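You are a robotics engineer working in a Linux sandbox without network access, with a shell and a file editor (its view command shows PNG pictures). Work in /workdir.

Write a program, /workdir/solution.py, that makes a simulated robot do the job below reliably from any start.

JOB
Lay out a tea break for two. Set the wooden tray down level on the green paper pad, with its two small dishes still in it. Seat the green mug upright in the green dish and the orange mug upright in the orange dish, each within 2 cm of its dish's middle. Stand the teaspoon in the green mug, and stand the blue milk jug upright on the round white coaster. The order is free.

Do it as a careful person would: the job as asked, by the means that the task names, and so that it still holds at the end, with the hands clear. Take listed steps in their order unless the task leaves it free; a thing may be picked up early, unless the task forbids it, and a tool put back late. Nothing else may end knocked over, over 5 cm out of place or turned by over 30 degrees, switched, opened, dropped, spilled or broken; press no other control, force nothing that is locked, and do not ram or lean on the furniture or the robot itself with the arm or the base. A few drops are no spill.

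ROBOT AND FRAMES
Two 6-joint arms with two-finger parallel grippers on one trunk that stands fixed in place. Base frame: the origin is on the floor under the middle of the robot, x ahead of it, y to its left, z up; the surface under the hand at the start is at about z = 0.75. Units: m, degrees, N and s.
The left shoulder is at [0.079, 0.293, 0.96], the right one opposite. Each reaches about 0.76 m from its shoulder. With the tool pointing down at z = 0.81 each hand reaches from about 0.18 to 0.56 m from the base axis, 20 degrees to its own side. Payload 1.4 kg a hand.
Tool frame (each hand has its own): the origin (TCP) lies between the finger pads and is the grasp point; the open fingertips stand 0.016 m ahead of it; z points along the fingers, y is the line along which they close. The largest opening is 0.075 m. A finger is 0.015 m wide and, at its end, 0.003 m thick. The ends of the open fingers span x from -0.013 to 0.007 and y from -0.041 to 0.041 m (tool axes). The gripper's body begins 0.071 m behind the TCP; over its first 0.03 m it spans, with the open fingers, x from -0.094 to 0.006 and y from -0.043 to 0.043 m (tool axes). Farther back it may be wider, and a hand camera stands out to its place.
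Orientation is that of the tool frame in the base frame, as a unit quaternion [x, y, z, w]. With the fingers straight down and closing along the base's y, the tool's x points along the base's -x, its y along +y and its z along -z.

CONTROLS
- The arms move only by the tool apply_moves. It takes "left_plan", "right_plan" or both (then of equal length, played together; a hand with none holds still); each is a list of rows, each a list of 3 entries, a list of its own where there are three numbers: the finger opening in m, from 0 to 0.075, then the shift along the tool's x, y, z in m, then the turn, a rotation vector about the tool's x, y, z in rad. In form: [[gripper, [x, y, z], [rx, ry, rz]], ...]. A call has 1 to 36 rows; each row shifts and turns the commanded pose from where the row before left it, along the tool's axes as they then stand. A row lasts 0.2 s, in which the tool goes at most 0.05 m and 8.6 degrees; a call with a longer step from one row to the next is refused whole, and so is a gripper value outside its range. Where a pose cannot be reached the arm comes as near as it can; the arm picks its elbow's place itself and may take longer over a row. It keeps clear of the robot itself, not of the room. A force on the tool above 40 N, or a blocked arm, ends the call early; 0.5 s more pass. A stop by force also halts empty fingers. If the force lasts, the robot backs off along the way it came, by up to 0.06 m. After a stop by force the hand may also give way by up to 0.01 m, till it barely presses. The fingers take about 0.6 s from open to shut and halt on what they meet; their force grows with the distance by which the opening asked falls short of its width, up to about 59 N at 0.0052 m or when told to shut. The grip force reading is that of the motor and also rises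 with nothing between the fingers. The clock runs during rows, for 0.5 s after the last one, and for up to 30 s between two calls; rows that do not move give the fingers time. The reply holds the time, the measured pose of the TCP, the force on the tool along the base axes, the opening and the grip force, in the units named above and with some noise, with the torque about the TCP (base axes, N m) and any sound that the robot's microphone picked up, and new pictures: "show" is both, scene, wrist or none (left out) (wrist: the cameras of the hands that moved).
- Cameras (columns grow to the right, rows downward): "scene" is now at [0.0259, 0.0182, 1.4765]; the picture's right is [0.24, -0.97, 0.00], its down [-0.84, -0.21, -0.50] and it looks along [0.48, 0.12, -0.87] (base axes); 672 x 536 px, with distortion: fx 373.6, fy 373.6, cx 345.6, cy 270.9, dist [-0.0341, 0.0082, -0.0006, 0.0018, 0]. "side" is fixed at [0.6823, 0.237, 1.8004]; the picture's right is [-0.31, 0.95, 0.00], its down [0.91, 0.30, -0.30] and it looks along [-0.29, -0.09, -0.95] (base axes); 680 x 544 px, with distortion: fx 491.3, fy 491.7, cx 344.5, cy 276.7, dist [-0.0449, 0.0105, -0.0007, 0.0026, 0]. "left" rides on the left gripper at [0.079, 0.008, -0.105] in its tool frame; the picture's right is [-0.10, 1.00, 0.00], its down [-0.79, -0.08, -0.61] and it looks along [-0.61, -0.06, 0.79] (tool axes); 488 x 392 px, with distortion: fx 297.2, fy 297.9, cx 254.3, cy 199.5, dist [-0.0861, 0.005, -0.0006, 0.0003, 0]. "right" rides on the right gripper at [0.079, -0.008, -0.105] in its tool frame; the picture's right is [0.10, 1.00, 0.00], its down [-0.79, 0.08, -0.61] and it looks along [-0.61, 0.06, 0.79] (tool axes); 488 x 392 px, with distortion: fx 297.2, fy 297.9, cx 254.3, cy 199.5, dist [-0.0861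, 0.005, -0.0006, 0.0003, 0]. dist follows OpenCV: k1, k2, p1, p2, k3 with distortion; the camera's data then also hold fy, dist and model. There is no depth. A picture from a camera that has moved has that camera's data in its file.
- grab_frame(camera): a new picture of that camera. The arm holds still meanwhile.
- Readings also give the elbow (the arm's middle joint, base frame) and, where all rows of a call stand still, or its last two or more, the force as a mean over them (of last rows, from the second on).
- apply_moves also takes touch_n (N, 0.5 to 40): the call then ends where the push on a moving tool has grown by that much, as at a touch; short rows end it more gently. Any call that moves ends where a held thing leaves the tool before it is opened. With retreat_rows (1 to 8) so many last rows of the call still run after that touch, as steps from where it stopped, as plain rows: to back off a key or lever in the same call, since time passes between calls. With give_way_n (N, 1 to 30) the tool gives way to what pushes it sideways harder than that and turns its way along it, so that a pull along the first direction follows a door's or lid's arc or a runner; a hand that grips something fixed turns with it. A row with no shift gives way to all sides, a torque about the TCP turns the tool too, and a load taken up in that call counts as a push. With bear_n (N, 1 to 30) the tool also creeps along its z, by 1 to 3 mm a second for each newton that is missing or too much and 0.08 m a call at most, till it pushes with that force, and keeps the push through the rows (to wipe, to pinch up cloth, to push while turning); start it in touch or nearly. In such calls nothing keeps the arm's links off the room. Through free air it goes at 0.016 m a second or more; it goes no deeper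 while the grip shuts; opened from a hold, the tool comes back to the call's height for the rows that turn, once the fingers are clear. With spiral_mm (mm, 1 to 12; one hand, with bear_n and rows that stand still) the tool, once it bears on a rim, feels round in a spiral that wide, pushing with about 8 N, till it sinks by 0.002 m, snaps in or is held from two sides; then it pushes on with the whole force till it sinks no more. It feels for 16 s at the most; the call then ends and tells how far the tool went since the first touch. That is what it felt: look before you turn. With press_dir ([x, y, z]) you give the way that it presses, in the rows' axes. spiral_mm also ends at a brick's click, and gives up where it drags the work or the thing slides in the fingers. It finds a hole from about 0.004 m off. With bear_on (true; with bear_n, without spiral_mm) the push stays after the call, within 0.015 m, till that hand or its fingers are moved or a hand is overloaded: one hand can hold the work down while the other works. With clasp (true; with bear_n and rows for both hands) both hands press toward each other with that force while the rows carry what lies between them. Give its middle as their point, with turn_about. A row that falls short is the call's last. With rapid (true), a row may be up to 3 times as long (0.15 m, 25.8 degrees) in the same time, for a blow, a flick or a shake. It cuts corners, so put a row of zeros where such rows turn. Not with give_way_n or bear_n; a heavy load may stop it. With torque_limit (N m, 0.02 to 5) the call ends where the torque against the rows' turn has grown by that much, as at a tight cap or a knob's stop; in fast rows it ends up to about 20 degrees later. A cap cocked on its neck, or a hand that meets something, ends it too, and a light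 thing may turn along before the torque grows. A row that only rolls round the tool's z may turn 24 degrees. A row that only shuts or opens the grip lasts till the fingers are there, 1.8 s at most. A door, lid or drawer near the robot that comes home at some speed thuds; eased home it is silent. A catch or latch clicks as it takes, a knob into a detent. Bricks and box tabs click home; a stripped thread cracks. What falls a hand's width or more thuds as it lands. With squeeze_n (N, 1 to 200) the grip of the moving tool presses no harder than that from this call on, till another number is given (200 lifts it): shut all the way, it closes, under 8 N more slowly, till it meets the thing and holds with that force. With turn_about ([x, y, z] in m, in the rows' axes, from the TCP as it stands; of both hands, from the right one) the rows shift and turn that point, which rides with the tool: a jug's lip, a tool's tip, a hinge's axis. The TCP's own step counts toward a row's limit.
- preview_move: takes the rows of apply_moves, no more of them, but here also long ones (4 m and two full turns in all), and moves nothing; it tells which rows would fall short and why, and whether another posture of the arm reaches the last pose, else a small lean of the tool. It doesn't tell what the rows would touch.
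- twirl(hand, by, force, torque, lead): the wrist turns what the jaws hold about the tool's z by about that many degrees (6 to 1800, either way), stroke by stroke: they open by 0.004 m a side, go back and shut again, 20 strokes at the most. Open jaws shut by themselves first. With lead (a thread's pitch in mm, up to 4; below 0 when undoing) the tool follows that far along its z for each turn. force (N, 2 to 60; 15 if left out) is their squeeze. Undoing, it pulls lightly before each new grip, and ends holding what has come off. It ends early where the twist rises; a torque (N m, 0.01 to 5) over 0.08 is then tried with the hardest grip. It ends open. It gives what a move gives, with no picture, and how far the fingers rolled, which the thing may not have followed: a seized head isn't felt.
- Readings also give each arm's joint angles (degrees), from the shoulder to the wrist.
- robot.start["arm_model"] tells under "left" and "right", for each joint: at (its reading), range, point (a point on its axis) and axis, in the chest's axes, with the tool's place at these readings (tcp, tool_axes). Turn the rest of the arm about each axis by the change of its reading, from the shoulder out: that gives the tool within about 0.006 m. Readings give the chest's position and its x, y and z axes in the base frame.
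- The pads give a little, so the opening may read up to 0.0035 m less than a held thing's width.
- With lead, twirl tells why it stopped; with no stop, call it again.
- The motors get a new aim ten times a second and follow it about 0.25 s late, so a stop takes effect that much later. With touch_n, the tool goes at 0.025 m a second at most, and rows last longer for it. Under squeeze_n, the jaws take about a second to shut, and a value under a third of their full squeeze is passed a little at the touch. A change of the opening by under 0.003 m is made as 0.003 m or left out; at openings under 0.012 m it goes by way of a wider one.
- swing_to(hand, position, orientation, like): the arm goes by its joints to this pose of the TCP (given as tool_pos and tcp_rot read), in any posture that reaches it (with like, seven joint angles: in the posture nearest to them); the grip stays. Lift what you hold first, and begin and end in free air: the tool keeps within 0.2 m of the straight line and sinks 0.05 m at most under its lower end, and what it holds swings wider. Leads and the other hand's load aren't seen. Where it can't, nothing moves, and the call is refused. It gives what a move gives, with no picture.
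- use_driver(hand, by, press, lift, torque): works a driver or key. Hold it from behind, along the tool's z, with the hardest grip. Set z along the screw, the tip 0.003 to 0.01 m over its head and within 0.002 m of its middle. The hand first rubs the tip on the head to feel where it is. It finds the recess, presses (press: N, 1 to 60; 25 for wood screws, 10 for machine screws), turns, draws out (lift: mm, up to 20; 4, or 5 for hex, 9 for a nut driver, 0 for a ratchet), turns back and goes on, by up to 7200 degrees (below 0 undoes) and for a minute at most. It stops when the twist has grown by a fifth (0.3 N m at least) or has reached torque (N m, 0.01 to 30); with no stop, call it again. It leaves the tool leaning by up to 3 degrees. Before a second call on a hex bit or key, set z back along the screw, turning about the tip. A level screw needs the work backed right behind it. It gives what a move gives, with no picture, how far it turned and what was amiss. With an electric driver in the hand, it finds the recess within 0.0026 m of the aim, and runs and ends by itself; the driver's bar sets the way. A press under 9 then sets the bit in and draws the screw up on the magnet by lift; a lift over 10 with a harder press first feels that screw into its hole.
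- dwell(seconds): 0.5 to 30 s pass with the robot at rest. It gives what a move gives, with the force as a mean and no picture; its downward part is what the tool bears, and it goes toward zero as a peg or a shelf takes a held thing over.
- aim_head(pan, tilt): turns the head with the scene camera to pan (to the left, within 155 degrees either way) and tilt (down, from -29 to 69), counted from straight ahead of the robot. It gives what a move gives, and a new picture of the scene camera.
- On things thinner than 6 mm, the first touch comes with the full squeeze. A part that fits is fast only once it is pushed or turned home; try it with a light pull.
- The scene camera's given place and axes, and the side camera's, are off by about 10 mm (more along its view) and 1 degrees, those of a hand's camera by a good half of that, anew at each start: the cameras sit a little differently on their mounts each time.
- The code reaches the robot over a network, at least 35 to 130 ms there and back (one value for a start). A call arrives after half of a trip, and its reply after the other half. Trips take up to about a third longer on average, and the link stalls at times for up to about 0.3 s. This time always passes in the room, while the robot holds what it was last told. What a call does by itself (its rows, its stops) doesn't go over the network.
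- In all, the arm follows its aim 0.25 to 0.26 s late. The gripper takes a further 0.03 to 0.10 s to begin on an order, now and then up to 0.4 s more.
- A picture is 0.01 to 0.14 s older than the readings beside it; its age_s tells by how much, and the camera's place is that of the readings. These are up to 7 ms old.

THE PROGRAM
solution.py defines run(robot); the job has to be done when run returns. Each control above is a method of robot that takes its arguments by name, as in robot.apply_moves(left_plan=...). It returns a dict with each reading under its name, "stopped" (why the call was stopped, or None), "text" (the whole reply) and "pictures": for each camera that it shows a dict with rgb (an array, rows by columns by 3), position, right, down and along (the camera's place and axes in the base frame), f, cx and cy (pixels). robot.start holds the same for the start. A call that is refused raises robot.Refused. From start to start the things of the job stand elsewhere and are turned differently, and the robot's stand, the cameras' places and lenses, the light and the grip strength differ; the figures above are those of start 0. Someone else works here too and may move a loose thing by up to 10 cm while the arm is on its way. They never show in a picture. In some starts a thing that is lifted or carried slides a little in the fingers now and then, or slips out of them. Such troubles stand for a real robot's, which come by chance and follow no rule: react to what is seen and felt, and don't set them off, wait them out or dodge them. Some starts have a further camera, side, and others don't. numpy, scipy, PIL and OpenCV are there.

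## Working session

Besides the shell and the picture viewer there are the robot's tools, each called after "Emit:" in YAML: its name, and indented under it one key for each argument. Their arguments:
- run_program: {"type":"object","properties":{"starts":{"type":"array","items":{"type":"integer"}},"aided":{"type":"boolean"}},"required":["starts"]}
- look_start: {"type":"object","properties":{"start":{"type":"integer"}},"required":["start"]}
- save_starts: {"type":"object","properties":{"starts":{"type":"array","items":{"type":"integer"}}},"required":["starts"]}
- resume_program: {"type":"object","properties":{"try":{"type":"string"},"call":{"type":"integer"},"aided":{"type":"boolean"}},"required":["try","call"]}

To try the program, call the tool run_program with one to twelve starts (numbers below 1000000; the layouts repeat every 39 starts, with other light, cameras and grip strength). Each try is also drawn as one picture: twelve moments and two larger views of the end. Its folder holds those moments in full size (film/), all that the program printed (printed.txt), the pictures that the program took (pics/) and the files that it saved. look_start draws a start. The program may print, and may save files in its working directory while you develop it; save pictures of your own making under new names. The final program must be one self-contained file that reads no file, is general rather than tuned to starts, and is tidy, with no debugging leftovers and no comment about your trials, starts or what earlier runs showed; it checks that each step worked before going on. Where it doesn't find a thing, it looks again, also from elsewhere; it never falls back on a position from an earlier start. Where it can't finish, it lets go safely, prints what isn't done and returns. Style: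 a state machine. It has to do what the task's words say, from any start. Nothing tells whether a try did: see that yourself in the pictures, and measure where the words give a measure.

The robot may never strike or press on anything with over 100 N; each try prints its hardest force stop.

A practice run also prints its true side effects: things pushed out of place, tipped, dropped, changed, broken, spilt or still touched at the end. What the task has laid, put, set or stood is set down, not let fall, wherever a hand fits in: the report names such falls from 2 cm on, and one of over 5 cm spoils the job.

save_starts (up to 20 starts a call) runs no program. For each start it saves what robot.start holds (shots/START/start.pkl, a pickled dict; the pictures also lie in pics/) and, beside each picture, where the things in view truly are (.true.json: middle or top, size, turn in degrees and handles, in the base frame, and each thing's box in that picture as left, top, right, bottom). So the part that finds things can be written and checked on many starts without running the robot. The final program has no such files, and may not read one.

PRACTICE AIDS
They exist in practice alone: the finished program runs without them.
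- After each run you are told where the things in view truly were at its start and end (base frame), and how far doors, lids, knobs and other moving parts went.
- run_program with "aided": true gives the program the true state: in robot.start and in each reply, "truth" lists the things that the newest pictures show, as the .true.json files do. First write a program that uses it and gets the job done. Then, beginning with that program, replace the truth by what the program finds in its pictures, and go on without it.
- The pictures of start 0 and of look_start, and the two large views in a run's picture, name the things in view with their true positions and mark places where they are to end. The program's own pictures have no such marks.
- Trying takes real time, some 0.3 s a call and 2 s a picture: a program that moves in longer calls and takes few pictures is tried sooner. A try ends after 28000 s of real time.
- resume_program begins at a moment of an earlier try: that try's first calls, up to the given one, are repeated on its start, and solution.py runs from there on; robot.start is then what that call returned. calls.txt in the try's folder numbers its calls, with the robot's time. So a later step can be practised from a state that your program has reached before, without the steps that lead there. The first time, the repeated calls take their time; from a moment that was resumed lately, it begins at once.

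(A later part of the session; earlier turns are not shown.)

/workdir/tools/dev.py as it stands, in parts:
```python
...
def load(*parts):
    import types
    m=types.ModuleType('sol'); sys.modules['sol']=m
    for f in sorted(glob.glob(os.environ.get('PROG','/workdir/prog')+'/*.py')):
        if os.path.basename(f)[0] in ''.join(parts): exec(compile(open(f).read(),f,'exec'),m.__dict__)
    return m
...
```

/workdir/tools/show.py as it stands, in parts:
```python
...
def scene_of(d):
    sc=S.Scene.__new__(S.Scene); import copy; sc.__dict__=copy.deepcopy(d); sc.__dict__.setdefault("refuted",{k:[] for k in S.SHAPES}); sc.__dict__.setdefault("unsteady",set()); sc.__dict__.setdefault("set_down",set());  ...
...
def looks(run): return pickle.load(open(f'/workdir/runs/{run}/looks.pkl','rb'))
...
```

View /workdir/out/m1.png

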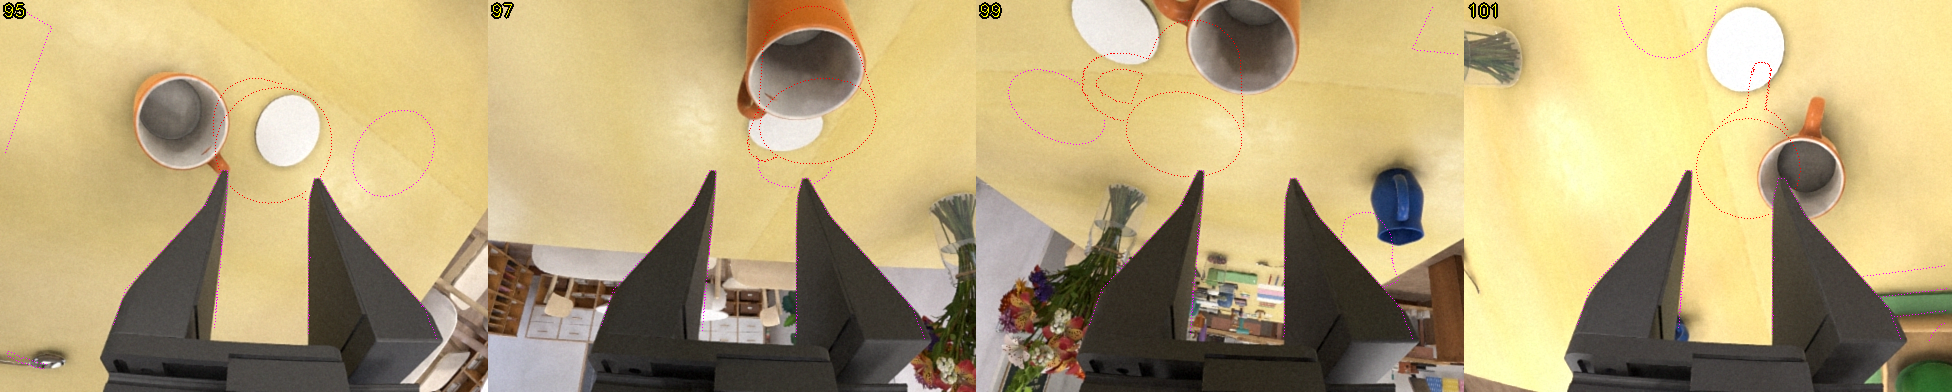

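```bash
cd /workdir && sed -n 252,442p prog/c_scene.py
```

```text
    def read(self, reply):
        for side in SIDES:
            reading = frame(reply[side + "_tool_pos"], Rotation.from_quat(reply[side + "_tcp_rot"]).as_matrix())
            joints = joints_for(side, reading)
            kept = np.exp(-np.linalg.norm(joints - self.joints.get(side, joints)) / 80)
            slot = self.slot[side]
            self.mean[slot] *= kept
            self.covariance[slot] *= kept
            self.covariance[:, slot] *= kept
            self.loosen(side, FLEX * np.sqrt(1 - kept ** 2))
            self.base[side + " joints"], self.lever[side + " joints"] = reading, jacobian(side, joints)
            self.joints[side], self.gap[side] = joints, reply[side + "_finger_gap"]

    def reading(self, side):
        return self.base[side + " joints"]

    def joint_readings(self, side, tools):
        """What the joints read when a hand truly has these poses, or is as near to them as it can come."""
        errors = np.degrees(self.mean[self.slot[side + " joints"]])
        return within_limits(joints_for(side, tools @ np.linalg.inv(self.local(side))) - errors)

    def local(self, node):
        correction = self.mean[self.slot[node]]
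        if node in self.lever:
            side = node.split()[0]
            return tool_pose(side, self.joints[side] + np.degrees(correction))
        return self.base[node] @ nudge(correction)

    def pose(self, node):
        return self.pose(self.parent[node]) @ self.local(node) if self.parent[node] else self.local(node)

    def seen_from(self, camera, poses):
        return np.linalg.inv(self.pose(camera + " camera")) @ poses

    def lineage(self, node):
        return [node] + self.lineage(self.parent[node]) if node else []

    def known(self):
        return [name for name in SHAPES if name in self.base]

    def held(self, name):
        return any(node in SIDES for node in self.lineage(name))

    def in_hand(self, name):
        return self.local(name)

    def attach(self, name, side, pose):
        self.reset(name, side, pose, IN_HAND)
        for names in (self.missing, self.unsteady, self.set_down):
            names.discard(name)

    def detach(self, name, height):
        self.put(name, levelled(self.pose(name), height), SET_DOWN)
        self.set_down.add(name)

    def spoon_in_mug(self):
        return self.parent.get("spoon") == "green mug"

    def centre_in_hand(self, name):
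        return transform(self.in_hand(name), SKINS[name][:, :3]).mean(0)

    def lose(self, name):
        """Notes that a thing has left the hand and has come to rest somewhere below."""
        pose = self.pose(name)
        if name == "spoon" and np.hypot(*(pose - self.pose("green mug"))[:2, 3]) < MUG_RADIUS:
            self.reset(name, "green mug", shift(z=MUG_FLOOR) @ SPOON_UPRIGHT, SET_DOWN)
        else:
            self.put(name, levelled(pose, self.floor_under(name, *pose[:2, 3])))
        self.missing |= set(with_contents(name))
        self.unsteady |= {name} & set(VESSELS)

    def put(self, name, pose, deviation=STANDING):
        carrier = "tray" if name in DISHES.values() and "tray" in self.base else None
        self.reset(name, carrier, np.linalg.inv(self.pose(carrier)) @ pose if carrier else pose, deviation)

    def move(self, name, pose):
        """Puts a thing where it has been found, and leaves its contents where they are."""
        contents = {dish: self.pose(dish) for dish in with_contents(name)[1:] if dish in self.base}
        for thing, place in {name: pose, **contents}.items():
            toppled = LYING if tilt_of(place) > 80 else LEANING
            self.put(thing, place, toppled if thing in self.unsteady else STANDING)
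        self.set_down.discard(name)

    def mugs_in_tray(self):
        standing = [mug for mug in DISHES if mug in self.base and not self.held(mug)]
        return [mug for mug in standing if "tray" in self.base and distance(self.pose(mug), self.pose("tray")) < 0.08]

    def shove_tray(self, motion):
        """Moves the tray with all that stands in it. Returns the things that were put anew."""
        shoved = ["tray", *self.mugs_in_tray()]
        for name in shoved:
            self.put(name, motion @ self.pose(name))
        return shoved

    def floor_under(self, name, x, y):
        """The height at which a thing would stand at these places."""
        floor = np.full(np.shape(x), TABLE + TRAY_FLOOR * (name in DISHES.values()))
        for support, half, rise in (("pad", PAD_HALF, PAD_HEIGHT), ("coaster", 0.035, COASTER_HEIGHT),
                                    ("tray", TRAY_HALF, TRAY_FLOOR), ("green dish", 0.025, DISH_SEAT),
                                    ("orange dish", 0.025, DISH_SEAT)):
            if support in self.base and SHAPES[support].level < SHAPES[name].level:
                pose = self.pose(support)
                over = (abs((np.stack([x, y], -1) - pose[:2, 3]) @ pose[:2, :2]) < half).all(-1)
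                floor = np.where(over, np.maximum(floor, pose[2, 3] + rise), floor)
        return floor

    def layers(self, camera, names):
        """What the camera should see, back to front. Layers without a paint only hide others."""
        eye = self.pose(camera + " camera")
        into = np.linalg.inv(eye)

        def order(name):
            above_all = self.held(name) and name != "spoon"
            return above_all, SHAPES[name].level, -np.hypot(*(self.pose(name) - eye)[:2, 3])

        def end_in_view(mug, height):
            return ((np.linalg.inv(self.pose(mug)) @ eye)[2, 3] - height) * np.sign(height - MUG_HEIGHT / 2) > 0.01

        def layer(owner, paint, pose, pieces):
            return owner, paint, [transform(into @ pose, piece) for piece in pieces]

        layers = [layer(name, paint, self.pose(name), pieces)
                  for name in sorted(names, key=order) for paint, pieces in SHAPES[name].parts
                  if paint != "mouth" or end_in_view(name, pieces[0][0, 2])]
        layers.append(layer("plate", None, np.eye(4), [oblong(*PLATE_HALF, PLATE_TOP)]))
        for side, gap in self.gap.items():
            if side == camera:
                empty = gap > 0.02 and side not in [self.parent[name] for name in self.known()]
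                layers.append(layer(side, "dark" if empty else None, self.pose(side), finger_pieces(gap)))
                layers.append(layer(side, None, self.pose(side), palm_pieces(gap)))
            else:
                layers.append(layer(side, None, np.eye(4), arm_pieces(side, self.joints[side], gap)))
        return layers

    def sensitivity(self, view, camera, owner, points, normals):
        """How far outline points move along their normals, in pixels, with each entry of the state."""
        across = normals * view.focal / points[:, 2:]
        push = np.c_[across, -(across * points[:, :2]).sum(1) / points[:, 2]]
        rows = np.zeros((len(points), len(self.mean)))
        for sign, leaf in ((1, owner), (-1, camera + " camera")):
            for node in self.lineage(leaf):
                pose = self.seen_from(camera, self.pose(node))
                local = np.c_[push @ pose[:3, :3], np.cross(points - pose[:3, 3], push) @ pose[:3, :3]]
                rows[:, self.slot[node]] += sign * local @ self.lever.get(node, np.eye(6))
        return rows

    def stem_end(self, view, camera, names):
        """The end of the spoon's stem as one more edge, if it shows clearly; little else fixes it lengthwise."""
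        y, x = np.meshgrid(np.linspace(-0.008, 0.008, 33), SPOON_END - np.arange(-60, 45) * 0.0005)
        points = transform(self.seen_from(camera, self.pose("spoon")), np.dstack([x, y, np.interp(x, STEM_X, STEM_Z)]))
        pixels = view.pixels(points)
        if not view.inside(pixels).all() or view.sample(self.hidden_from(view, camera, "spoon", names), pixels).any():
            return []
        strip = view.sample(view.colour, pixels)
        beside = np.linspace(strip[:, :2].mean(1), strip[:, -2:].mean(1), 33, axis=1)
        steel = ramp(np.sort(np.linalg.norm((strip - beside) * (1, 1, 0.2), axis=2))[:, -5], 0.06, 0.16)
        end = np.argmax(np.cumsum(steel - 0.5))
        if not 10 < end < len(steel) - 10 or steel[:end].mean() < 0.7 or steel[end + 6:end + 30].max() > 0.5:
            return []
        expected, outward = pixels[60, 16], pixels[61, 16] - pixels[59, 16]
        outward /= np.hypot(*outward)
        rows = self.sensitivity(view, camera, "spoon", points[60, 16, None], outward[None])
        return [(rows, [(pixels[end, 16] - expected) @ outward], [3], [60])]

    def fit(self, view, camera, names):
        """Moves the estimate until the outlines lie on the picture's edges. Returns the new covariance."""
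        prior, information = self.mean.copy(), np.linalg.inv(self.covariance)
        total = information
        for narrowing in (1, 0.6, 0.3, 0.15, 0, 0):
            layers = self.layers(camera, names)
            layer, behind, points, normals = view.trace(layers)
            found = []
            for number in np.unique(layer):
                (owner, paint, _), own = layers[number - 1], layer == number
                rows = self.sensitivity(view, camera, owner, points[own], normals[own])
                doubt = np.sqrt(((rows @ self.covariance) * rows).sum(1).max())
                reach = max(3, int(narrowing * min(4 + 2.5 * doubt, 50)))
                offsets, sure = view.edges(paint, backdrops(layers)[behind[own]], points[own], normals[own], reach)
                found.append((rows, offsets, sure / max(2, own.sum() / 15), np.full(own.sum(), reach)))
            if "spoon" in names and camera in SIDES and narrowing < 0.5:
                found += self.stem_end(view, camera, names)
            if not found:
                break
            rows, offsets, weights, reaches = map(np.concatenate, zip(*found))
            step = np.zeros(len(prior))
            for tolerance in (1, 0.5, 0.3, 0.2):
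                trust = weights / (1 + ((offsets - rows @ step) / np.maximum(tolerance * reaches, 1.2)) ** 2) ** 2
                total = information + rows.T @ (rows * trust[:, None])
                step = np.linalg.solve(total, rows.T @ (trust * offsets) - information @ (self.mean - prior))
            self.mean = self.mean + step
```

```bash
cd /workdir && cat tools/calls.py; cat src/devlog.py; grep -n "L9[0-9]\|L10[0-9]" runs/023_start30/notes.txt | cut -c1-260 | head -60
```

```text
from dev import *
S=load('a')
LOG=pickle.load(open(f'runs/{sys.argv[1]}/log.pkl','rb')); key=sys.argv[4] if sys.argv[4:] else 'zzz'
np.set_printoptions(precision=1)
for i in range(int(sys.argv[2]),int(sys.argv[3])+1):
    e=LOG[i]; r=e['reply']; a=e.get('args',{}); side='left' if 'left_plan' in a else 'right'
    c=['%s y%d t%d z%d'%((np.array(t['centre'][:2])*1000).astype(int),t['yaw'],t['tilt'],t['foot_top_z'][0]*1000) for t in r.get('truth',[]) if any(k in t['name'] for k in key.split(','))]
    if e['call']=='apply_moves': print(i,side[0],len(a[side+'_plan']),r['t'],(np.array(r[side+'_tool_pos'])*1000).astype(int),'g%.1f'%(r[side+'_finger_gap']*1000),np.round(np.delete(r[side+'_joint angles'],2)).astype(int),'F',np.round(r[side+'_wrist_force']).astype(int),*c)
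    else: print(i,e['call'],*a.values(),*c)


# ---- development harness
import pickle,traceback,copy,time,sys
LOG=[]; JOB=[]; NOTES=open('notes.txt','w'); TRUTH=[[]]; NOW=[0]; PREV={}
def say(*a): print(*a,file=NOTES,flush=True)
def true_poses(T,prev):
    out={}
    for keys,nm,off,dy in ((('green mug','orange mug'),'mug',.0187,0),(('green dish','orange dish'),'dish',0,90),(('jug',),'jug',.0185,0),(('pad',),'pad',0,0),(('tray',),'tray',0,90),(('coaster',),'coaster',0,0),(('spoon',),'teaspoon',-.048,0)):
        for t in T:
            if nm in t['name']:
                P=shift(*t['centre'][:2],t['foot_top_z'][0])@turn('z',t['yaw']+dy)@shift(-off)
                if nm=='teaspoon':
                    if t['centre'][1]>.8: continue
                    CEN[0]=np.array(t['centre'])
                ks=[k for k in keys if k in prev]
                if ks: out[min(ks,key=lambda k:distance(prev[k],P))]=(P,t.get('tilt',0))
    return out
class Spy:
    def __init__(s,r): s._r=r; s.start=r.start; s.Refused=r.Refused; LOG.append(dict(call='start',reply=r.start))
    def __getattr__(s,name):
        def f(**k):
            try: r=getattr(s._r,name)(**k)
            except s.Refused as e: say('   REFUSED',e); raise
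            LOG.append(dict(call=name,args=k,reply={a:b for a,b in r.items() if a!='pictures'}))
            NOW[0]=r.get('t',NOW[0])
            if r.get('truth'): TRUTH[0]=r['truth']
            if r.get('stopped'): say('   STOPPED',len(LOG)-1,r['stopped'][:70])
            for key in r:
                if 'out of reach' in key: say('   ',len(LOG)-1,key,str(r[key])[:80])
            return r
        return f
LOOKS=[]; OFF=[np.zeros(3)]; CEN=[0]; WAS=[None]
_obs=Scene.observe
def observe(s,picture,camera,wanted=()):
    before=copy.deepcopy(s.__dict__); wanted=list(wanted); t0=time.time(); shown=_obs(s,picture,camera,wanted)
    pic=dict(picture); pic['rgb']=cv2.imencode('.png',picture['rgb'])[1]
    LOOKS.append(dict(call=len(LOG)-1,before=before,after=copy.deepcopy(s.__dict__),picture=pic,camera=camera,wanted=wanted,truth=TRUTH[0]))
    W=true_poses(TRUTH[0],{k:s.pose(k) for k in s.known()}); job=JOB[0]; out=[]
    focus=[job.plan.name,SUPPORTS[job.plan.name]] if job.plan else []
    E=[(s.pose(k)-P)[:3,3]*(1,1,0) for k,(P,_) in W.items() if k not in s.missing and k!='spoon']; med=np.median(E,0) if len(E)>2 else OFF[0]; OFF[0]=med
    for k,(P,tilt) in W.items():
        T=s.pose(k); e=((T-P)[:3,3]-med)*1000;
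        if k=='spoon': e=((T@shift(-.048,0,.007))[:3,3]-CEN[0]-med)*1000
        pass; dy=wrap(yaw_of(T)-yaw_of(P))
        if k in('tray','pad'): dy=(dy+90)%180-90
        if 'dish' in k or k=='coaster': dy=0
        if k in focus[:1] or k in focus and s.held(focus[0]) or (np.abs(e).max()>15 or abs(dy)>15) and not (k=="spoon" and s.spoon_in_mug()): out.append('%s%s(%d %d %d y%d t%d/%d)'%(k[:1]+k.split()[-1][:1] if ' ' in k else k[:2],'' if k in shown else '?',*np.round(e),round(dy),round(tilt_of(T)),round(tilt)))
    say('  L%d%s'%(len(LOOKS)-1,camera[:2]),*out,'MISSING %s'%sorted(s.missing) if s.missing!=WAS[0] else ''); WAS[0]=set(s.missing)
    return shown
Scene.observe=observe
def wrapstate(n):
    f=getattr(TeaBreak,n)
    def g(s):
        x=''
        if s.plan and n not in('survey','choose','search','finish'):
            a=s.arm; x='%s%s %s %s gap%.1f'%(s.plan.name,'' if s.plan.final else '*',a.side[0],np.round(a.pose[:3,3]*1000).astype(int),a.gap*1000)
            if n=='approach': x+=' cost%.1f tilt%d'%(s.plan.cost,180-tilt_of(s.grasp_pose()))
            if n in('grasp','lift','back_off'): x+=' off%s'%np.round(step_between(s.grasp_pose(),a.pose)*[1e3,1e3,1e3,57,57,57]).astype(int)
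            if n=='let_go': x+=' off%s'%np.round((s.scene.pose(s.plan.name)-s.plan.goal)[:3,3]*1000).astype(int)
        if n!='choose': say('%s c%d t%d'%(n,len(LOG)-1,NOW[0]),x)
        return f(s)
    setattr(TeaBreak,n,g)
for n in 'begin survey choose search approach drag grasp lift bring_near carry set_down let_go back_off recover finish'.split(): wrapstate(n)
_init=TeaBreak.__init__
def init(s,r): _init(s,r); JOB.append(s)
TeaBreak.__init__=init
_run=run
def run(robot):
    try: _run(Spy(robot))
    except Exception: traceback.print_exc(file=sys.stdout)
    finally:
        pickle.dump(LOG,open('log.pkl','wb')); pickle.dump(LOOKS,open('looks.pkl','wb'))
        if JOB: print('tries',dict(JOB[0].tries),'stops',JOB[0].stops,'t',NOW[0])
153:  L90le gm(-5 1 2 y4 t1/1) gd?(-4 -2 1 y0 t1/0) co?(8 19 -1 y0 t0/0) 
154:  L91le gm(-4 0 2 y4 t0/0) gd?(-4 -1 1 y0 t1/0) co?(9 20 -1 y0 t0/0) 
156:  L92le gm(-4 1 2 y4 t1/1) gd?(-4 -2 1 y0 t1/0) co?(9 20 -1 y0 t0/0) sp?(15 3 0 y3 t0/0) 
158:  L93le gm(-2 1 1 y4 t0/0) co?(8 19 -1 y0 t0/0) 
160:  L94sc gm(-2 1 1 y3 t0/0) co(7 19 -1 y0 t0/0) 
162:  L95ri om?(4 12 -2 y7 t0/0) co?(7 20 -1 y0 t0/0) MISSING ['orange mug']
169:  L96sc om(2 12 0 y3 t0/0) co(7 19 -1 y0 t0/0) MISSING []
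171:  L97ri om?(3 13 0 y3 t0/0) co?(7 20 -1 y0 t0/0) MISSING ['orange mug']
174:  L98sc om(3 12 0 y4 t0/0) co(7 19 -1 y0 t0/0) MISSING []
176:  L99ri om?(4 12 0 y4 t0/0) co?(7 19 -1 y0 t0/0) MISSING ['orange mug']
183:  L100sc om(3 12 0 y4 t0/0) co(7 19 -1 y0 t0/0) MISSING []
185:  L101ri om?(4 12 0 y4 t0/0) co?(7 19 -1 y0 t0/0) MISSING ['orange mug']
188:  L102sc om(3 11 0 y4 t0/0) co(7 19 -1 y0 t0/0) MISSING []
190:  L103ri om?(4 11 0 y4 t0/0) co?(8 19 -1 y0 t0/0) MISSING ['orange mug']
200:  L104sc om(4 11 0 y4 t0/0) co(7 18 -1 y0 t0/0) MISSING []
202:  L105ri om(4 12 0 y3 t0/0) co(8 19 -1 y0 t0/0) 
203:  L106ri om(4 12 0 y3 t0/0) co?(8 19 -1 y0 t0/0) 
204:  L107ri om(5 13 0 y3 t0/0) co?(8 19 -1 y0 t0/0) 
206:  L108ri om(5 13 0 y3 t0/0) co?(9 19 0 y0 t0/0) 
208:  L109ri om(6 9 3 y3 t2/2) od?(2 -2 0 y0 t0/0) co?(9 18 0 y0 t0/0) 
```

```bash
cd /workdir && sed -n 155,215p runs/023_start30/notes.txt | cut -c1-200; cd tools; cd ..; cat > /tmp/look30.py <<'E'
import sys; sys.path.insert(0,'/workdir/tools')
from show import *
np.set_printoptions(precision=1,suppress=True,linewidth=200)
LK=looks('023_start30')
for i in range(60,112):
    L=LK[i]; sc=scene_of(L['after'])
    print(i,L['call'],L['camera'],'J',sc.joints['right'],'err',np.degrees(sc.mean[sc.slot['right joints']]),'flex',sc.mean[sc.slot['right']]*[1e3,1e3,1e3,57,57,57], 'age',L['picture'].get('age_s'))
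E
OMP_NUM_THREADS=1 python3 /tmp/look30.py
```

```text
set_down c218 t400 green mug l [ 277 -175  896] gap5.9
  L92le gm(-4 1 2 y4 t1/1) gd?(-4 -2 1 y0 t1/0) co?(9 20 -1 y0 t0/0) sp?(15 3 0 y3 t0/0) 
let_go c221 t405 green mug l [ 276 -177  864] gap5.9 off[ 1 -1  2]
  L93le gm(-2 1 1 y4 t0/0) co?(8 19 -1 y0 t0/0) 
survey c225 t411 
  L94sc gm(-2 1 1 y3 t0/0) co(7 19 -1 y0 t0/0) 
approach c227 t418 orange mug r [ 250 -521 1020] gap25.7 cost1.0 tilt9
  L95ri om?(4 12 -2 y7 t0/0) co?(7 20 -1 y0 t0/0) MISSING ['orange mug']
back_off c229 t422 orange mug r [ 606 -282  914] gap39.7 off[  5  21 -83  -7   2  -1]
survey c232 t429 
   STOPPED 233 stopped in row 18 (right hand): the arm was blocked; the commanded pos
recover c233 t434 orange mug r [ 246 -515 1009] gap39.7
back_off c233 t434 orange mug r [ 246 -515 1009] gap39.7 off[-289 -271 -230    1  -17  -59]
survey c236 t439 
  L96sc om(2 12 0 y3 t0/0) co(7 19 -1 y0 t0/0) MISSING []
approach c238 t443 orange mug r [ 251 -523 1023] gap39.7 cost1.2 tilt20
  L97ri om?(3 13 0 y3 t0/0) co?(7 20 -1 y0 t0/0) MISSING ['orange mug']
back_off c240 t448 orange mug r [ 575 -299  928] gap39.7 off[-11  -3 -99   1   0   0]
survey c243 t454 
  L98sc om(3 12 0 y4 t0/0) co(7 19 -1 y0 t0/0) MISSING []
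approach c245 t459 orange mug r [ 250 -521 1023] gap39.7 cost1.8 tilt20
  L99ri om?(4 12 0 y4 t0/0) co?(7 19 -1 y0 t0/0) MISSING ['orange mug']
back_off c247 t464 orange mug r [ 571 -279  919] gap39.7 off[  0  -1 -93  -1   3   0]
survey c250 t471 
   STOPPED 251 stopped in row 18 (right hand): the arm was blocked; the commanded pos
recover c251 t476 orange mug r [ 249 -519 1017] gap39.7
back_off c251 t476 orange mug r [ 249 -519 1017] gap39.7 off[ 340   43 -322   23    8   84]
survey c254 t481 
  L100sc om(3 12 0 y4 t0/0) co(7 19 -1 y0 t0/0) MISSING []
approach c256 t485 orange mug r [ 254 -523 1027] gap39.7 cost1.9 tilt10
  L101ri om?(4 12 0 y4 t0/0) co?(7 19 -1 y0 t0/0) MISSING ['orange mug']
back_off c258 t492 orange mug r [ 630 -292  939] gap39.7 off[  27  -39 -103    9    4    2]
survey c261 t499 
  L102sc om(3 11 0 y4 t0/0) co(7 19 -1 y0 t0/0) MISSING []
approach c263 t506 orange mug r [ 251 -523 1021] gap39.7 cost2.3 tilt20
  L103ri om?(4 11 0 y4 t0/0) co?(8 19 -1 y0 t0/0) MISSING ['orange mug']
back_off c265 t511 orange mug r [ 573 -291  919] gap39.7 off[-10  -6 -90   2   1  -1]
   STOPPED 266 stopped in row 5 (right hand): the arm was blocked; the commanded pose
recover c266 t514 orange mug r [ 600 -294  955] gap39.7
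back_off c266 t514 orange mug r [ 600 -294  955] gap39.7 off[ -41   12 -117   -4   -6    2]
survey c269 t519 
   STOPPED 270 stopped in row 16 (right hand): the arm was blocked; the commanded pos
recover c270 t523 orange mug r [ 243 -514 1018] gap39.7
back_off c270 t523 orange mug r [ 243 -514 1018] gap39.7 off[  14 -399 -205    2   13   -2]
survey c273 t529 
  L104sc om(4 11 0 y4 t0/0) co(7 18 -1 y0 t0/0) MISSING []
approach c275 t533 orange mug r [ 252 -523 1027] gap39.7 cost2.7 tilt30
  L105ri om(4 12 0 y3 t0/0) co(8 19 -1 y0 t0/0) 
  L106ri om(4 12 0 y3 t0/0) co?(8 19 -1 y0 t0/0) 
  L107ri om(5 13 0 y3 t0/0) co?(8 19 -1 y0 t0/0) 
grasp c281 t543 orange mug r [ 596 -252  867] gap39.7 off[ -3  -4 -40   0   0   0]
  L108ri om(5 13 0 y3 t0/0) co?(9 19 0 y0 t0/0) 
lift c284 t548 orange mug r [ 613 -244  831] gap6.2 off[0 0 0 0 0 0]
  L109ri om(6 9 3 y3 t2/2) od?(2 -2 0 y0 t0/0) co?(9 18 0 y0 t0/0) 
bring_near c286 t551 orange mug r [ 614 -248  865] gap5.9
  L110ri om(8 3 2 y3 t2/2) od(1 -1 0 y0 t0/0) co?(8 19 -1 y0 t0/0) 
carry c288 t556 orange mug r [ 345 -372  870] gap5.9
  L111sc om?(2 -1 0 y3 t1/1) od(1 -1 0 y0 t0/0) co(8 19 0 y0 t0/0) 
  L112ri om(4 -3 0 y3 t2/1) od?(2 -1 0 y0 t0/0) co?(8 19 0 y0 t0/0) 
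  L113ri om(2 -2 -1 y3 t1/0) od?(2 0 0 y0 t0/0) co?(9 19 0 y0 t0/0) 
set_down c293 t562 orange mug r [ 239 -247  894] gap5.9
60 142 right J [ 48.9  18.8 103.2  65.7   8.  -73.6] err [ 2.8 -0.2 -0.3 -4.4  2.2 -2.5] flex [-1.9  0.4  0.5  0.5 -0.4  0.1] age 0.035
61 144 right J [ 47.6  21.6 108.9  56.9   8.1 -75.4] err [ 2.8 -0.2 -0.3 -4.4  2.1 -2.5] flex [-2.   0.6  0.5  0.2 -0.4  0.1] age 0.036
62 147 right J [ 47.4  19.1 104.4  64.6   7.6 -75.6] err [ 2.8 -0.2 -0.3 -4.4  2.1 -2.5] flex [-1.9  0.1  0.5  0.4 -0.5  0.1] age 0.033
63 150 scene J [ -4.7  61.6  37.8  81.9  -7.6 104.1] err [ 2.8 -0.2 -0.3 -4.4  2.1 -2.5] flex [-0.1 -0.1  0.1  0.1  0.   0. ] age 0.035
64 151 right J [ -4.7  61.6  37.8  81.9  -7.6 104.1] err [ 2.7 -0.1 -0.4 -4.3  2.1 -2.7] flex [-1.3 -2.  -0.6  0.5  0.1 -0.5] age 0.049
65 153 right J [ -3.7  63.2  40.2  79.1  -3.5 106. ] err [ 2.7 -0.2 -0.4 -4.3  2.1 -2.7] flex [-1.8 -2.  -1.2  0.3  0.1 -0.3] age 0.03
66 155 right J [ -3.5  65.8  35.5  81.8  -3.8 105.9] err [ 2.7 -0.2 -0.4 -4.3  2.1 -2.8] flex [-1.9 -2.1 -1.   0.4  0.2 -0.2] age 0.023
67 161 right J [ -3.9  66.4  19.6  87.9  -3.3 105.7] err [ 2.7 -0.2 -0.4 -4.3  2.1 -2.8] flex [-1.1 -1.2 -0.6  0.2  0.1 -0.1] age 0.038
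68 163 scene J [-51.6   3.6  92.   78.5  -2.6  -0.9] err [ 2.7 -0.2 -0.4 -4.3  2.1 -2.8] flex [-0.2 -0.2 -0.1  0.   0.  -0. ] age 0.04
69 165 right J [28.5 26.9 92.4 66.  -1.8 -9.4] err [ 2.7 -0.2 -0.4 -4.3  2.1 -2.8] flex [-0.2 -0.5 -0.3  0.3 -0.1  0.1] age 0.024
70 167 right J [ 28.3  32.2 100.   53.   -2.1  -9.3] err [ 2.7 -0.2 -0.4 -4.3  2.1 -2.8] flex [ 0.2  0.   0.3  0.1 -0.  -0.1] age 0.034
71 169 right J [ 28.1  36.6 102.8  45.5  -1.8  -9. ] err [ 2.7 -0.2 -0.4 -4.3  2.1 -2.8] flex [ 0.3  0.1  0.3 -0.  -0.1 -0.1] age 0.038
72 174 right J [ 28.   32.6 101.   50.8  -1.9  -8.9] err [ 2.7 -0.2 -0.4 -4.3  2.1 -2.8] flex [ 0.1 -0.1  0.1  0.1 -0.2 -0.1] age 0.043
73 176 scene J [  8.5  27.8 110.4  48.8  -3.8 -32.3] err [ 2.7 -0.2 -0.4 -4.3  2.1 -2.8] flex [ 0.1  0.5  0.2  0.1 -0.1 -0.2] age 0.018
74 177 right J [  8.5  27.8 110.4  48.8  -3.8 -32.3] err [ 2.7 -0.2 -0.4 -4.3  2.1 -2.8] flex [-0.5 -0.1  0.2  0.7 -0.4 -0.2] age 0.022
75 179 right J [  8.7  28.5 109.6  49.6  -4.1 -32.8] err [ 2.7 -0.2 -0.4 -4.3  2.1 -2.8] flex [-0.5 -0.2  0.2  0.7 -0.5 -0.1] age 0.022
76 181 right J [  8.7  30.1 111.6  45.4  -4.1 -33.2] err [ 2.7 -0.2 -0.4 -4.3  2.1 -2.8] flex [-0.4 -0.2  0.3  0.7 -0.5 -0.1] age 0.024
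77 183 right J [  8.8  30.4 111.6  45.5  -3.6 -32.9] err [ 2.7 -0.2 -0.4 -4.3  2.1 -2.8] flex [-0.4 -0.2  0.3  0.7 -0.6 -0.1] age 0.037
78 185 right J [  9.   30.3 111.9  45.   -3.5 -32.9] err [ 2.7 -0.2 -0.4 -4.4  2.1 -2.8] flex [-0.3 -0.2  0.3  0.7 -0.6 -0.1] age 0.027
79 191 right J [  8.8  22.2 102.9  63.9  -3.4 -32.9] err [ 2.7 -0.2 -0.4 -4.4  2.1 -2.8] flex [ 0.2  0.7  0.3  0.5 -0.8 -0.3] age 0.025
80 193 scene J [-52.1   6.6  88.3  81.3  -3.3  -1.5] err [ 2.7 -0.2 -0.4 -4.4  2.1 -2.8] flex [ 0.  -0.   0.1  0.2 -0.3 -0.1] age 0.023
81 195 left J [-52.2   6.7  88.2  81.4  -3.4  -1.4] err [ 2.7 -0.2 -0.4 -4.4  2.1 -2.8] flex [ 0.1 -0.   0.1  0.2 -0.3 -0.1] age 0.024
82 197 left J [-52.2   6.7  88.2  81.4  -3.4  -1.4] err [ 2.7 -0.2 -0.4 -4.4  2.1 -2.8] flex [ 0.1 -0.   0.1  0.2 -0.3 -0.1] age 0.05
83 202 scene J [-52.2   6.6  88.2  81.3  -3.4  -1.4] err [ 2.7 -0.2 -0.4 -4.4  2.1 -2.8] flex [ 0.1 -0.1  0.1  0.2 -0.3 -0.1] age 0.022
84 204 left J [-52.2   6.6  88.2  81.3  -3.4  -1.4] err [ 2.8 -0.2 -0.4 -4.4  2.1 -2.8] flex [ 0.1 -0.1  0.1  0.2 -0.3 -0.1] age 0.045
85 206 left J [-52.3   6.6  88.2  81.3  -3.4  -1.4] err [ 2.8 -0.2 -0.4 -4.4  2.1 -2.8] flex [ 0.1 -0.1  0.1  0.2 -0.3 -0.1] age 0.047
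86 208 left J [-52.3   6.6  88.3  81.2  -3.4  -1.4] err [ 2.8 -0.2 -0.4 -4.4  2.1 -2.8] flex [ 0.1 -0.1  0.1  0.2 -0.3 -0.1] age 0.028
87 211 left J [-52.4   6.6  88.2  81.3  -3.5  -1.5] err [ 2.8 -0.2 -0.4 -4.4  2.1 -2.8] flex [ 0.1 -0.1  0.1  0.2 -0.3 -0. ] age 0.042
88 213 left J [-52.4   6.6  88.2  81.3  -3.5  -1.5] err [ 2.8 -0.2 -0.4 -4.3  2.1 -2.8] flex [ 0.1 -0.1  0.1  0.2 -0.3 -0.1] age 0.034
89 215 scene J [-52.4   6.6  88.2  81.3  -3.5  -1.5] err [ 2.8 -0.2 -0.4 -4.3  2.1 -2.8] flex [ 0.1 -0.1  0.1  0.2 -0.3 -0.1] age 0.032
90 216 left J [-52.4   6.6  88.2  81.3  -3.5  -1.5] err [ 2.8 -0.2 -0.4 -4.3  2.1 -2.8] flex [ 0.1 -0.  -0.1  0.2 -0.2 -0. ] age 0.036
91 218 left J [-52.4   6.6  88.2  81.3  -3.5  -1.5] err [ 2.8 -0.2 -0.4 -4.3  2.1 -2.8] flex [ 0.1 -0.  -0.1  0.2 -0.2 -0. ] age 0.046
92 220 left J [-52.4   6.6  88.2  81.3  -3.5  -1.5] err [ 2.8 -0.2 -0.4 -4.3  2.1 -2.8] flex [ 0.1 -0.  -0.1  0.2 -0.2 -0. ] age 0.03
93 225 left J [-52.4   6.6  88.2  81.3  -3.5  -1.4] err [ 2.9 -0.2 -0.4 -4.3  2.1 -2.8] flex [ 0.1 -0.  -0.   0.2 -0.2 -0. ] age 0.043
94 227 scene J [-52.3   6.7  88.1  81.4  -3.5  -1.4] err [ 2.9 -0.2 -0.4 -4.3  2.1 -2.8] flex [ 0.1  0.  -0.   0.2 -0.2 -0. ] age 0.03
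95 229 right J [ -8.6  65.7  22.   89.1 -12.4 101.3] err [ 2.9 -0.2 -0.4 -4.4  2.  -2.8] flex [ 0.2  0.1  0.8 -0.8  1.1  0. ] age 0.029
96 238 scene J [-52.    4.8  89.4  79.5  -2.8  -1.2] err [ 2.9 -0.2 -0.4 -4.4  2.  -2.8] flex [ 0.   0.   0.1 -0.1  0.1  0. ] age 0.044
97 240 right J [-1.5 56.8 32.6 79.6  9.9 35.5] err [ 2.9 -0.2 -0.4 -4.4  2.  -2.8] flex [ 0.  0.  0. -0.  0.  0.] age 0.031
98 245 scene J [-51.9   4.2  90.2  79.2  -2.6  -1.3] err [ 2.8 -0.2 -0.4 -4.4  2.  -2.8] flex [ 0.  0.  0. -0.  0.  0.] age 0.017
99 247 right J [ -1.4  60.6  27.   84.7 -14.2 -37.1] err [ 2.8 -0.2 -0.4 -4.4  2.  -2.8] flex [ 0.  0.  0. -0.  0.  0.] age 0.023
100 256 scene J [-51.9   5.   88.4  79.9  -3.1  -0.9] err [ 2.8 -0.2 -0.4 -4.4  2.  -2.8] flex [ 0.  0.  0. -0.  0.  0.] age 0.018
101 258 right J [   5.1   65.3   18.7   87.2    8.5 -107.4] err [ 2.8 -0.2 -0.4 -4.4  2.  -2.8] flex [-0.   0.  -0.1  0.  -0.1 -0. ] age 0.049
102 263 scene J [-51.9   5.2  89.5  79.4  -2.7  -1.4] err [ 2.8 -0.2 -0.4 -4.4  2.  -2.8] flex [-0.  0. -0. -0. -0. -0.] age 0.046
103 265 right J [-0.2 64.6 19.  90.1 14.  50.5] err [ 2.8 -0.2 -0.4 -4.4  2.  -2.8] flex [-0.  0. -0. -0. -0. -0.] age 0.047
104 275 scene J [-51.9   5.   88.4  80.1  -2.9  -1. ] err [ 2.8 -0.2 -0.4 -4.4  2.1 -2.8] flex [-0.  0. -0. -0. -0. -0.] age 0.025
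105 277 right J [ 1.1 38.  67.9 49.3 -5.5 -5.2] err [ 2.7 -0.2 -0.4 -4.4  2.1 -2.8] flex [ 0.4 -0.8 -0.6  0.5 -0.   0.2] age 0.029
106 279 right J [ 1.7 45.7 68.4 40.4 -5.4 -4.4] err [ 2.7 -0.2 -0.4 -4.4  2.1 -2.8] flex [ 0.5 -0.8 -0.8  0.4 -0.2  0.2] age 0.028
107 281 right J [ 1.9 46.1 69.  40.2 -5.6 -3.9] err [ 2.7 -0.2 -0.4 -4.4  2.1 -2.8] flex [ 0.5 -0.8 -0.8  0.4 -0.2  0.3] age 0.021
108 283 right J [ 2.5 53.5 63.8 38.7 -5.6 -3.4] err [ 2.7 -0.2 -0.4 -4.4  2.1 -2.8] flex [ 0.7 -0.7 -0.9  0.4 -0.1  0.3] age 0.022
109 286 right J [ 2.2 52.5 57.6 46.1 -5.4 -3.7] err [ 2.7 -0.2 -0.4 -4.4  2.1 -2.8] flex [ 0.7 -0.5 -0.7  0.2 -0.   0.3] age 0.022
110 288 right J [ -24.8   14.1  115.3   63.1  -30.1 -101.8] err [ 2.7 -0.2 -0.4 -4.5  2.1 -2.8] flex [-0.3  0.5 -0.4  0.7  0.5 -0.5] age 0.044
111 290 scene J [ -0.9 -18.8 140.4  59.  -31.1 -74.3] err [ 2.8 -0.2 -0.4 -4.5  2.1 -2.8] flex [-0.   0.2 -0.5  0.4  0.3 -0.2] age 0.027
```

```bash
cd /workdir && PYTHONPATH=tools python3 tools/calls.py 023_start30 226 280; python3 - <<'E'
import pickle
LOG=pickle.load(open('/workdir/runs/023_start30/log.pkl','rb'))
for i in (228,229,233,239,246,257,266): print(i,LOG[i]['call'],LOG[i]['reply']['text'][:900].replace('\n',' | '),'\n')
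E
```

```text
228 apply_moves t: 422.6 | left_tool_pos: [0.2642, 0.5188, 1.0261] | left_tcp_rot: [-0.359, 0.926, 0.051, 0.104] | left_wrist_force: [-2.0, -2.3, -1.4] | left_mean force: [-1.29, -1.56, -1.38] | left_moment: [0.02, -0.05, -0.03] | left_finger_gap: 0.0257 | left_gripper_force: 0.0 | left_joint angles: [-46.2, 4.1, 0.0, 89.0, 73.6, 90.2, -4.0] | left_elbow: [0.087, 0.3281, 1.2229] | right_tool_pos: [0.5899, -0.3018, 0.9117] | right_tcp_rot: [0.812, 0.573, 0.094, -0.059] | right_wrist_force: [8.3, -2.2, 0.4] | right_mean force: [2.68, -0.74, -0.23] | right_moment: [-0.03, 0.15, 0.07] | right_finger_gap: 0.0397 | right_gripper_force: 0.1 | right_joint angles: [-8.6, 66.0, 0.0, 21.4, 89.4, 77.6, 101.3] | right_elbow: [0.3181, -0.3389, 1.0672] | right joints allow a turn about the tool's z of: [10.0, 0.0] | chest position: [-0.0, 0.0001, 0.9599] | chest axes: [[1.0, 0.0, 0.0], [0.0, 1.0, 0.0], [0.0, 0.0, 1.0]] | head pan, tilt: [-29.0, 55.1] 

229 grab_frame taken 

233 apply_moves t: 434.0 | left_tool_pos: [0.2646, 0.5187, 1.0263] | left_tcp_rot: [-0.358, 0.927, 0.05, 0.105] | left_wrist_force: [-0.1, -0.1, 0.1] | left_mean force: [-1.15, -1.43, -1.01] | left_moment: [-0.01, 0.01, 0.0] | left_finger_gap: 0.0257 | left_gripper_force: 0.1 | left_joint angles: [-46.2, 4.1, 0.0, 89.0, 73.6, 90.2, -4.0] | left_elbow: [0.087, 0.3281, 1.2229] | right_tool_pos: [0.2284, -0.5037, 1.0081] | right_tcp_rot: [0.43, 0.902, 0.003, 0.038] | right_wrist_force: [-2.7, 4.2, -4.8] | right_mean force: [0.11, 1.15, -2.85] | right_moment: [-0.01, 0.0, -0.03] | right_finger_gap: 0.0397 | right_gripper_force: 0.0 | right_joint angles: [-51.7, 4.7, 0.0, 92.8, 78.7, 87.8, -0.7] | right_elbow: [0.0861, -0.3331, 1.223] | right joints allow a turn about the tool's z of: [120.0, -120.0] | chest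 position: [-0.0, 0.0001, 0.9599] | chest axes: [[1.0, 0.0, 0.0], [0.0, 1.0, 0.0], [0.0, 0.0, 1.0]] | head pan, tilt: [-29.0, 55.1] | stops so far:  

239 apply_moves t: 448.1 | left_tool_pos: [0.2645, 0.5188, 1.0263] | left_tcp_rot: [-0.358, 0.927, 0.05, 0.105] | left_wrist_force: [0.2, -0.1, 0.3] | left_mean force: [0.17, 0.03, -0.09] | left_moment: [0.03, 0.0, -0.03] | left_finger_gap: 0.0257 | left_gripper_force: 0.1 | left_joint angles: [-46.2, 4.1, 0.0, 89.0, 73.6, 90.2, -4.0] | left_elbow: [0.087, 0.3281, 1.2229] | right_tool_pos: [0.5562, -0.3162, 0.9229] | right_tcp_rot: [0.322, 0.938, -0.054, 0.117] | right_wrist_force: [2.1, -0.4, 2.0] | right_mean force: [3.8, -0.55, 0.93] | right_moment: [0.0, 0.02, 0.03] | right_finger_gap: 0.0397 | right_gripper_force: 0.2 | right_joint angles: [-1.5, 57.0, 0.0, 32.1, 79.9, 99.9, 35.5] | right_elbow: [0.301, -0.3059, 1.1041] | right joints allow a turn about the tool's z of: [80.0, -160.0] | chest position: [-0.0, 0.0001, 0.9599] | chest axes: [[1.0, 0.0, 0.0], [0.0, 1.0, 0.0], [0.0, 0.0, 1.0]] | head pan, tilt: [-29.0, 55.1] | stops so far: 1 

246 apply_moves t: 464.9 | left_tool_pos: [0.2645, 0.5188, 1.0263] | left_tcp_rot: [-0.358, 0.926, 0.05, 0.105] | left_wrist_force: [0.5, 0.6, -0.4] | left_mean force: [0.02, -0.42, 0.03] | left_moment: [0.01, -0.02, 0.01] | left_finger_gap: 0.0257 | left_gripper_force: 0.1 | left_joint angles: [-46.2, 4.1, 0.0, 89.0, 73.6, 90.2, -4.0] | left_elbow: [0.087, 0.3281, 1.2229] | right_tool_pos: [0.5499, -0.2964, 0.9152] | right_tcp_rot: [-0.312, 0.94, 0.095, 0.103] | right_wrist_force: [11.9, 0.0, 1.2] | right_mean force: [7.11, -0.52, 0.74] | right_moment: [-0.01, 0.1, -0.04] | right_finger_gap: 0.0397 | right_gripper_force: 0.0 | right_joint angles: [-1.4, 60.7, 0.0, 27.0, 84.7, 75.7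, -37.1] | right_elbow: [0.31, -0.306, 1.0889] | right joints allow a turn about the tool's z of: [10.0, -80.0] | chest position: [-0.0, 0.0001, 0.9599] | chest axes: [[1.0, 0.0, 0.0], [0.0, 1.0, 0.0], [0.0, 0.0, 1.0]] | head pan, tilt: [-29.0, 55.1] | stops so far: 1 

257 apply_moves t: 492.6 | left_tool_pos: [0.2645, 0.5187, 1.0262] | left_tcp_rot: [-0.358, 0.927, 0.05, 0.105] | left_wrist_force: [0.1, -1.4, 0.0] | left_mean force: [0.07, -0.1, -0.02] | left_moment: [-0.02, -0.01, -0.01] | left_finger_gap: 0.0257 | left_gripper_force: 0.0 | left_joint angles: [-46.2, 4.1, 0.0, 89.0, 73.6, 90.2, -4.0] | left_elbow: [0.087, 0.3281, 1.2229] | right_tool_pos: [0.6089, -0.3169, 0.927] | right_tcp_rot: [0.824, -0.557, 0.104, 0.011] | right_wrist_force: [4.6, -0.1, -1.4] | right_mean force: [3.28, 0.08, -0.84] | right_moment: [0.05, 0.09, -0.05] | right_finger_gap: 0.0397 | right_gripper_force: 0.1 | right_joint angles: [5.1, 66.3, 0.0, 17.0, 88.2, 98.5, -107.4] | right_elbow: [0.3211, -0.2769, 1.0661] | right joints allow a turn about the tool's z of: [0.0, -10.0] | chest position: [-0.0, 0.0001, 0.9599] | chest axes: [[1.0, 0.0, 0.0], [0.0, 1.0, 0.0], [0.0, 0.0, 1.0]] | head pan, tilt: [-29.0, 55.1] | stops so far:  

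266 apply_moves t: 514.0 | left_tool_pos: [0.2645, 0.5187, 1.0262] | left_tcp_rot: [-0.358, 0.927, 0.05, 0.105] | left_wrist_force: [0.3, 0.4, 0.4] | left_mean force: [-0.34, -0.1, 0.18] | left_moment: [-0.04, 0.03, -0.02] | left_finger_gap: 0.0257 | left_gripper_force: 0.0 | left_joint angles: [-46.2, 4.1, 0.0, 89.0, 73.6, 90.2, -4.0] | left_elbow: [0.087, 0.3281, 1.2229] | right_tool_pos: [0.5818, -0.3127, 0.9468] | right_tcp_rot: [0.436, 0.881, -0.056, 0.177] | right_wrist_force: [0.5, -0.2, 0.2] | right_mean force: [-1.56, 0.49, 1.22] | right_moment: [-0.02, -0.07, 0.02] | right_finger_gap: 0.0397 | right_gripper_force: 0.1 | right_joint angles: [-0.4, 62.4, 0.0, 16.5, 85.3, 104.6, 50.3] | right_elbow: [0.3139, -0.3021, 1.082] | right joints allow a turn about the tool's z of: [60.0, 0.0] | chest position: [-0.0, 0.0001, 0.9599] | chest axes: [[1.0, 0.0, 0.0], [0.0, 1.0, 0.0], [0.0, 0.0, 1.0]] | head pan, tilt: [-29.0, 55.1] | stops so far: 3 | s 
Traceback (most recent call last):
  File "/workdir/tools/calls.py", line 1, in <module>
    from dev import *
  File "/workdir/tools/dev.py", line 3, in <module>
    import numpy as np,cv2
ModuleNotFoundError: No module named 'cv2'
```

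```bash
cd /workdir && echo $PYTHONPATH; python3 tools/calls.py 023_start30 226 280; python3 - <<'E'
import pickle
LOG=pickle.load(open('/workdir/runs/023_start30/log.pkl','rb'))
for i in (233,251,266,270): print(i,LOG[i]['reply']['stopped'],'\n')
E
```

```text
226 l 24 417.2 [ 264  518 1025] g25.7 [-46   4  89  74  90  -4] F [-3 -2 -2]
227 aim_head -29.0 55
228 r 17 422.6 [ 589 -301  911] g39.7 [ -9  66  21  89  78 101] F [ 8 -2  0]
229 grab_frame right
230 r 5 424.8 [ 603 -304  923] g39.7 [ -9  64  23  85  78 101] F [1 0 2]
231 r 3 426.0 [ 602 -304  921] g39.7 [ -9  64  23  85  78 101] F [2 0 0]
232 r 14 429.4 [ 605 -312 1015] g39.7 [-10  57  17  87  77 101] F [-5  1  0]
233 r 18 434.0 [ 228 -503 1008] g39.7 [-52   5  93  79  88  -1] F [-3  4 -5]
234 r 4 435.4 [ 228 -503 1006] g39.7 [-52   5  93  79  88  -1] F [-2  2 -4]
235 r 3 436.6 [ 228 -504 1008] g39.7 [-52   5  93  79  88  -1] F [-2  3 -4]
236 r 14 439.9 [ 254 -538 1089] g39.7 [-52   9  68  88  88  -1] F [ 0  0 -1]
237 r 8 442.1 [ 233 -511 1021] g39.7 [-52   5  89  80  87  -1] F [ 3 -3  2]
238 aim_head -29.0 55
239 r 17 448.1 [ 556 -316  922] g39.7 [ -2  57  32  80 100  36] F [2 0 2]
240 grab_frame right
241 r 4 450.3 [ 557 -319  922] g39.7 [ -2  58  31  80 100  35] F [5 0 2]
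242 r 3 451.5 [ 557 -319  922] g39.7 [ -2  58  31  80 100  35] F [6 0 2]
243 r 12 454.4 [ 562 -313  998] g39.7 [ -1  56  18  87 101  36] F [-5  0 -1]
244 r 16 458.2 [ 234 -512 1020] g39.7 [-52   4  90  78  88  -1] F [-3  5 -4]
245 aim_head -29.0 55
246 r 20 464.9 [ 549 -296  915] g39.7 [ -1  61  27  85  76 -37] F [12  0  1]
247 grab_frame right
248 r 5 467.3 [ 554 -299  918] g39.7 [ -2  62  24  86  76 -37] F [ 7 -1  1]
249 r 3 468.4 [ 552 -299  916] g39.7 [ -2  62  24  86  76 -37] F [5 0 1]
250 r 12 471.4 [ 562 -308  987] g39.7 [ -2  57  18  88  76 -38] F [-1  1  0]
251 r 18 476.1 [ 231 -506 1015] g39.7 [-52   4  92  78  88  -1] F [-3  4 -5]
252 r 4 477.4 [ 233 -508 1016] g39.7 [-52   4  91  78  88  -1] F [-2  3 -4]
253 r 3 478.6 [ 233 -508 1016] g39.7 [-52   4  91  78  88  -1] F [-2  3 -5]
254 r 14 481.9 [ 257 -543 1100] g39.7 [-52   9  66  87  88  -2] F [-2  4 -4]
255 r 8 484.1 [ 236 -511 1024] g39.7 [-52   5  88  80  87  -1] F [ 0 -3  2]
256 aim_head -29.0 55
257 r 29 492.6 [ 608 -316  927] g39.7 [   5   66   17   88   98 -107] F [ 5  0 -1]
258 grab_frame right
259 r 4 494.7 [ 612 -321  928] g39.7 [   5   66   17   87   99 -108] F [ 3  1 -1]
260 r 3 495.9 [ 611 -321  926] g39.7 [   5   66   17   87   99 -108] F [3 1 1]
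261 r 13 499.0 [ 610 -319 1023] g39.7 [   5   56   17   87  101 -108] F [-4 -2  0]
262 r 29 505.4 [ 233 -509 1017] g39.7 [-52   5  90  80  87  -1] F [-1  2 -4]
263 aim_head -29.0 55
264 r 16 511.3 [ 554 -308  914] g39.7 [  0  65  18  90 104  50] F [ 6 -1 -1]
265 grab_frame right
266 r 5 514.0 [ 581 -312  946] g39.7 [  0  62  16  85 105  50] F [0 0 0]
267 r 4 515.4 [ 579 -312  944] g39.7 [  0  62  17  86 105  50] F [-1  1  1]
268 r 3 516.6 [ 575 -312  939] g39.7 [  0  62  18  86 105  50] F [-5  0  1]
269 r 12 519.5 [ 559 -302  990] g39.7 [  1  55  21  88 105  51] F [6 0 2]
270 r 16 523.8 [ 225 -502 1017] g39.7 [-51   6  90  82  90   0] F [-2  4 -4]
271 r 4 525.1 [ 226 -503 1018] g39.7 [-51   6  90  82  90   0] F [-2  3 -4]
272 r 3 526.3 [ 227 -505 1019] g39.7 [-51   6  89  82  90   0] F [-2  2 -4]
273 r 15 529.8 [ 267 -552 1105] g39.7 [-50  11  62  88  90   0] F [-1  2 -3]
274 r 9 532.2 [ 235 -511 1024] g39.7 [-52   5  88  80  87  -1] F [ 3 -2  2]
275 aim_head -29.0 55
276 r 16 538.2 [ 555 -278  922] g39.7 [ 1 38 68 49 85 -5] F [-6 -1  0]
277 grab_frame right
278 r 12 541.5 [ 580 -272  863] g39.7 [ 2 46 68 40 85 -4] F [-2  0  1]
279 grab_frame right
280 r 4 543.1 [ 577 -269  857] g39.7 [ 2 46 69 40 84 -4] F [0 0 2]
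233 stopped in row 18 (right hand): the arm was blocked; the commanded pose is now the measured one 

251 stopped in row 18 (right hand): the arm was blocked; the commanded pose is now the measured one 

266 stopped in row 5 (right hand): the arm was blocked; the commanded pose is now the measured one 

270 stopped in row 16 (right hand): the arm was blocked; the commanded pose is now the measured one 
```

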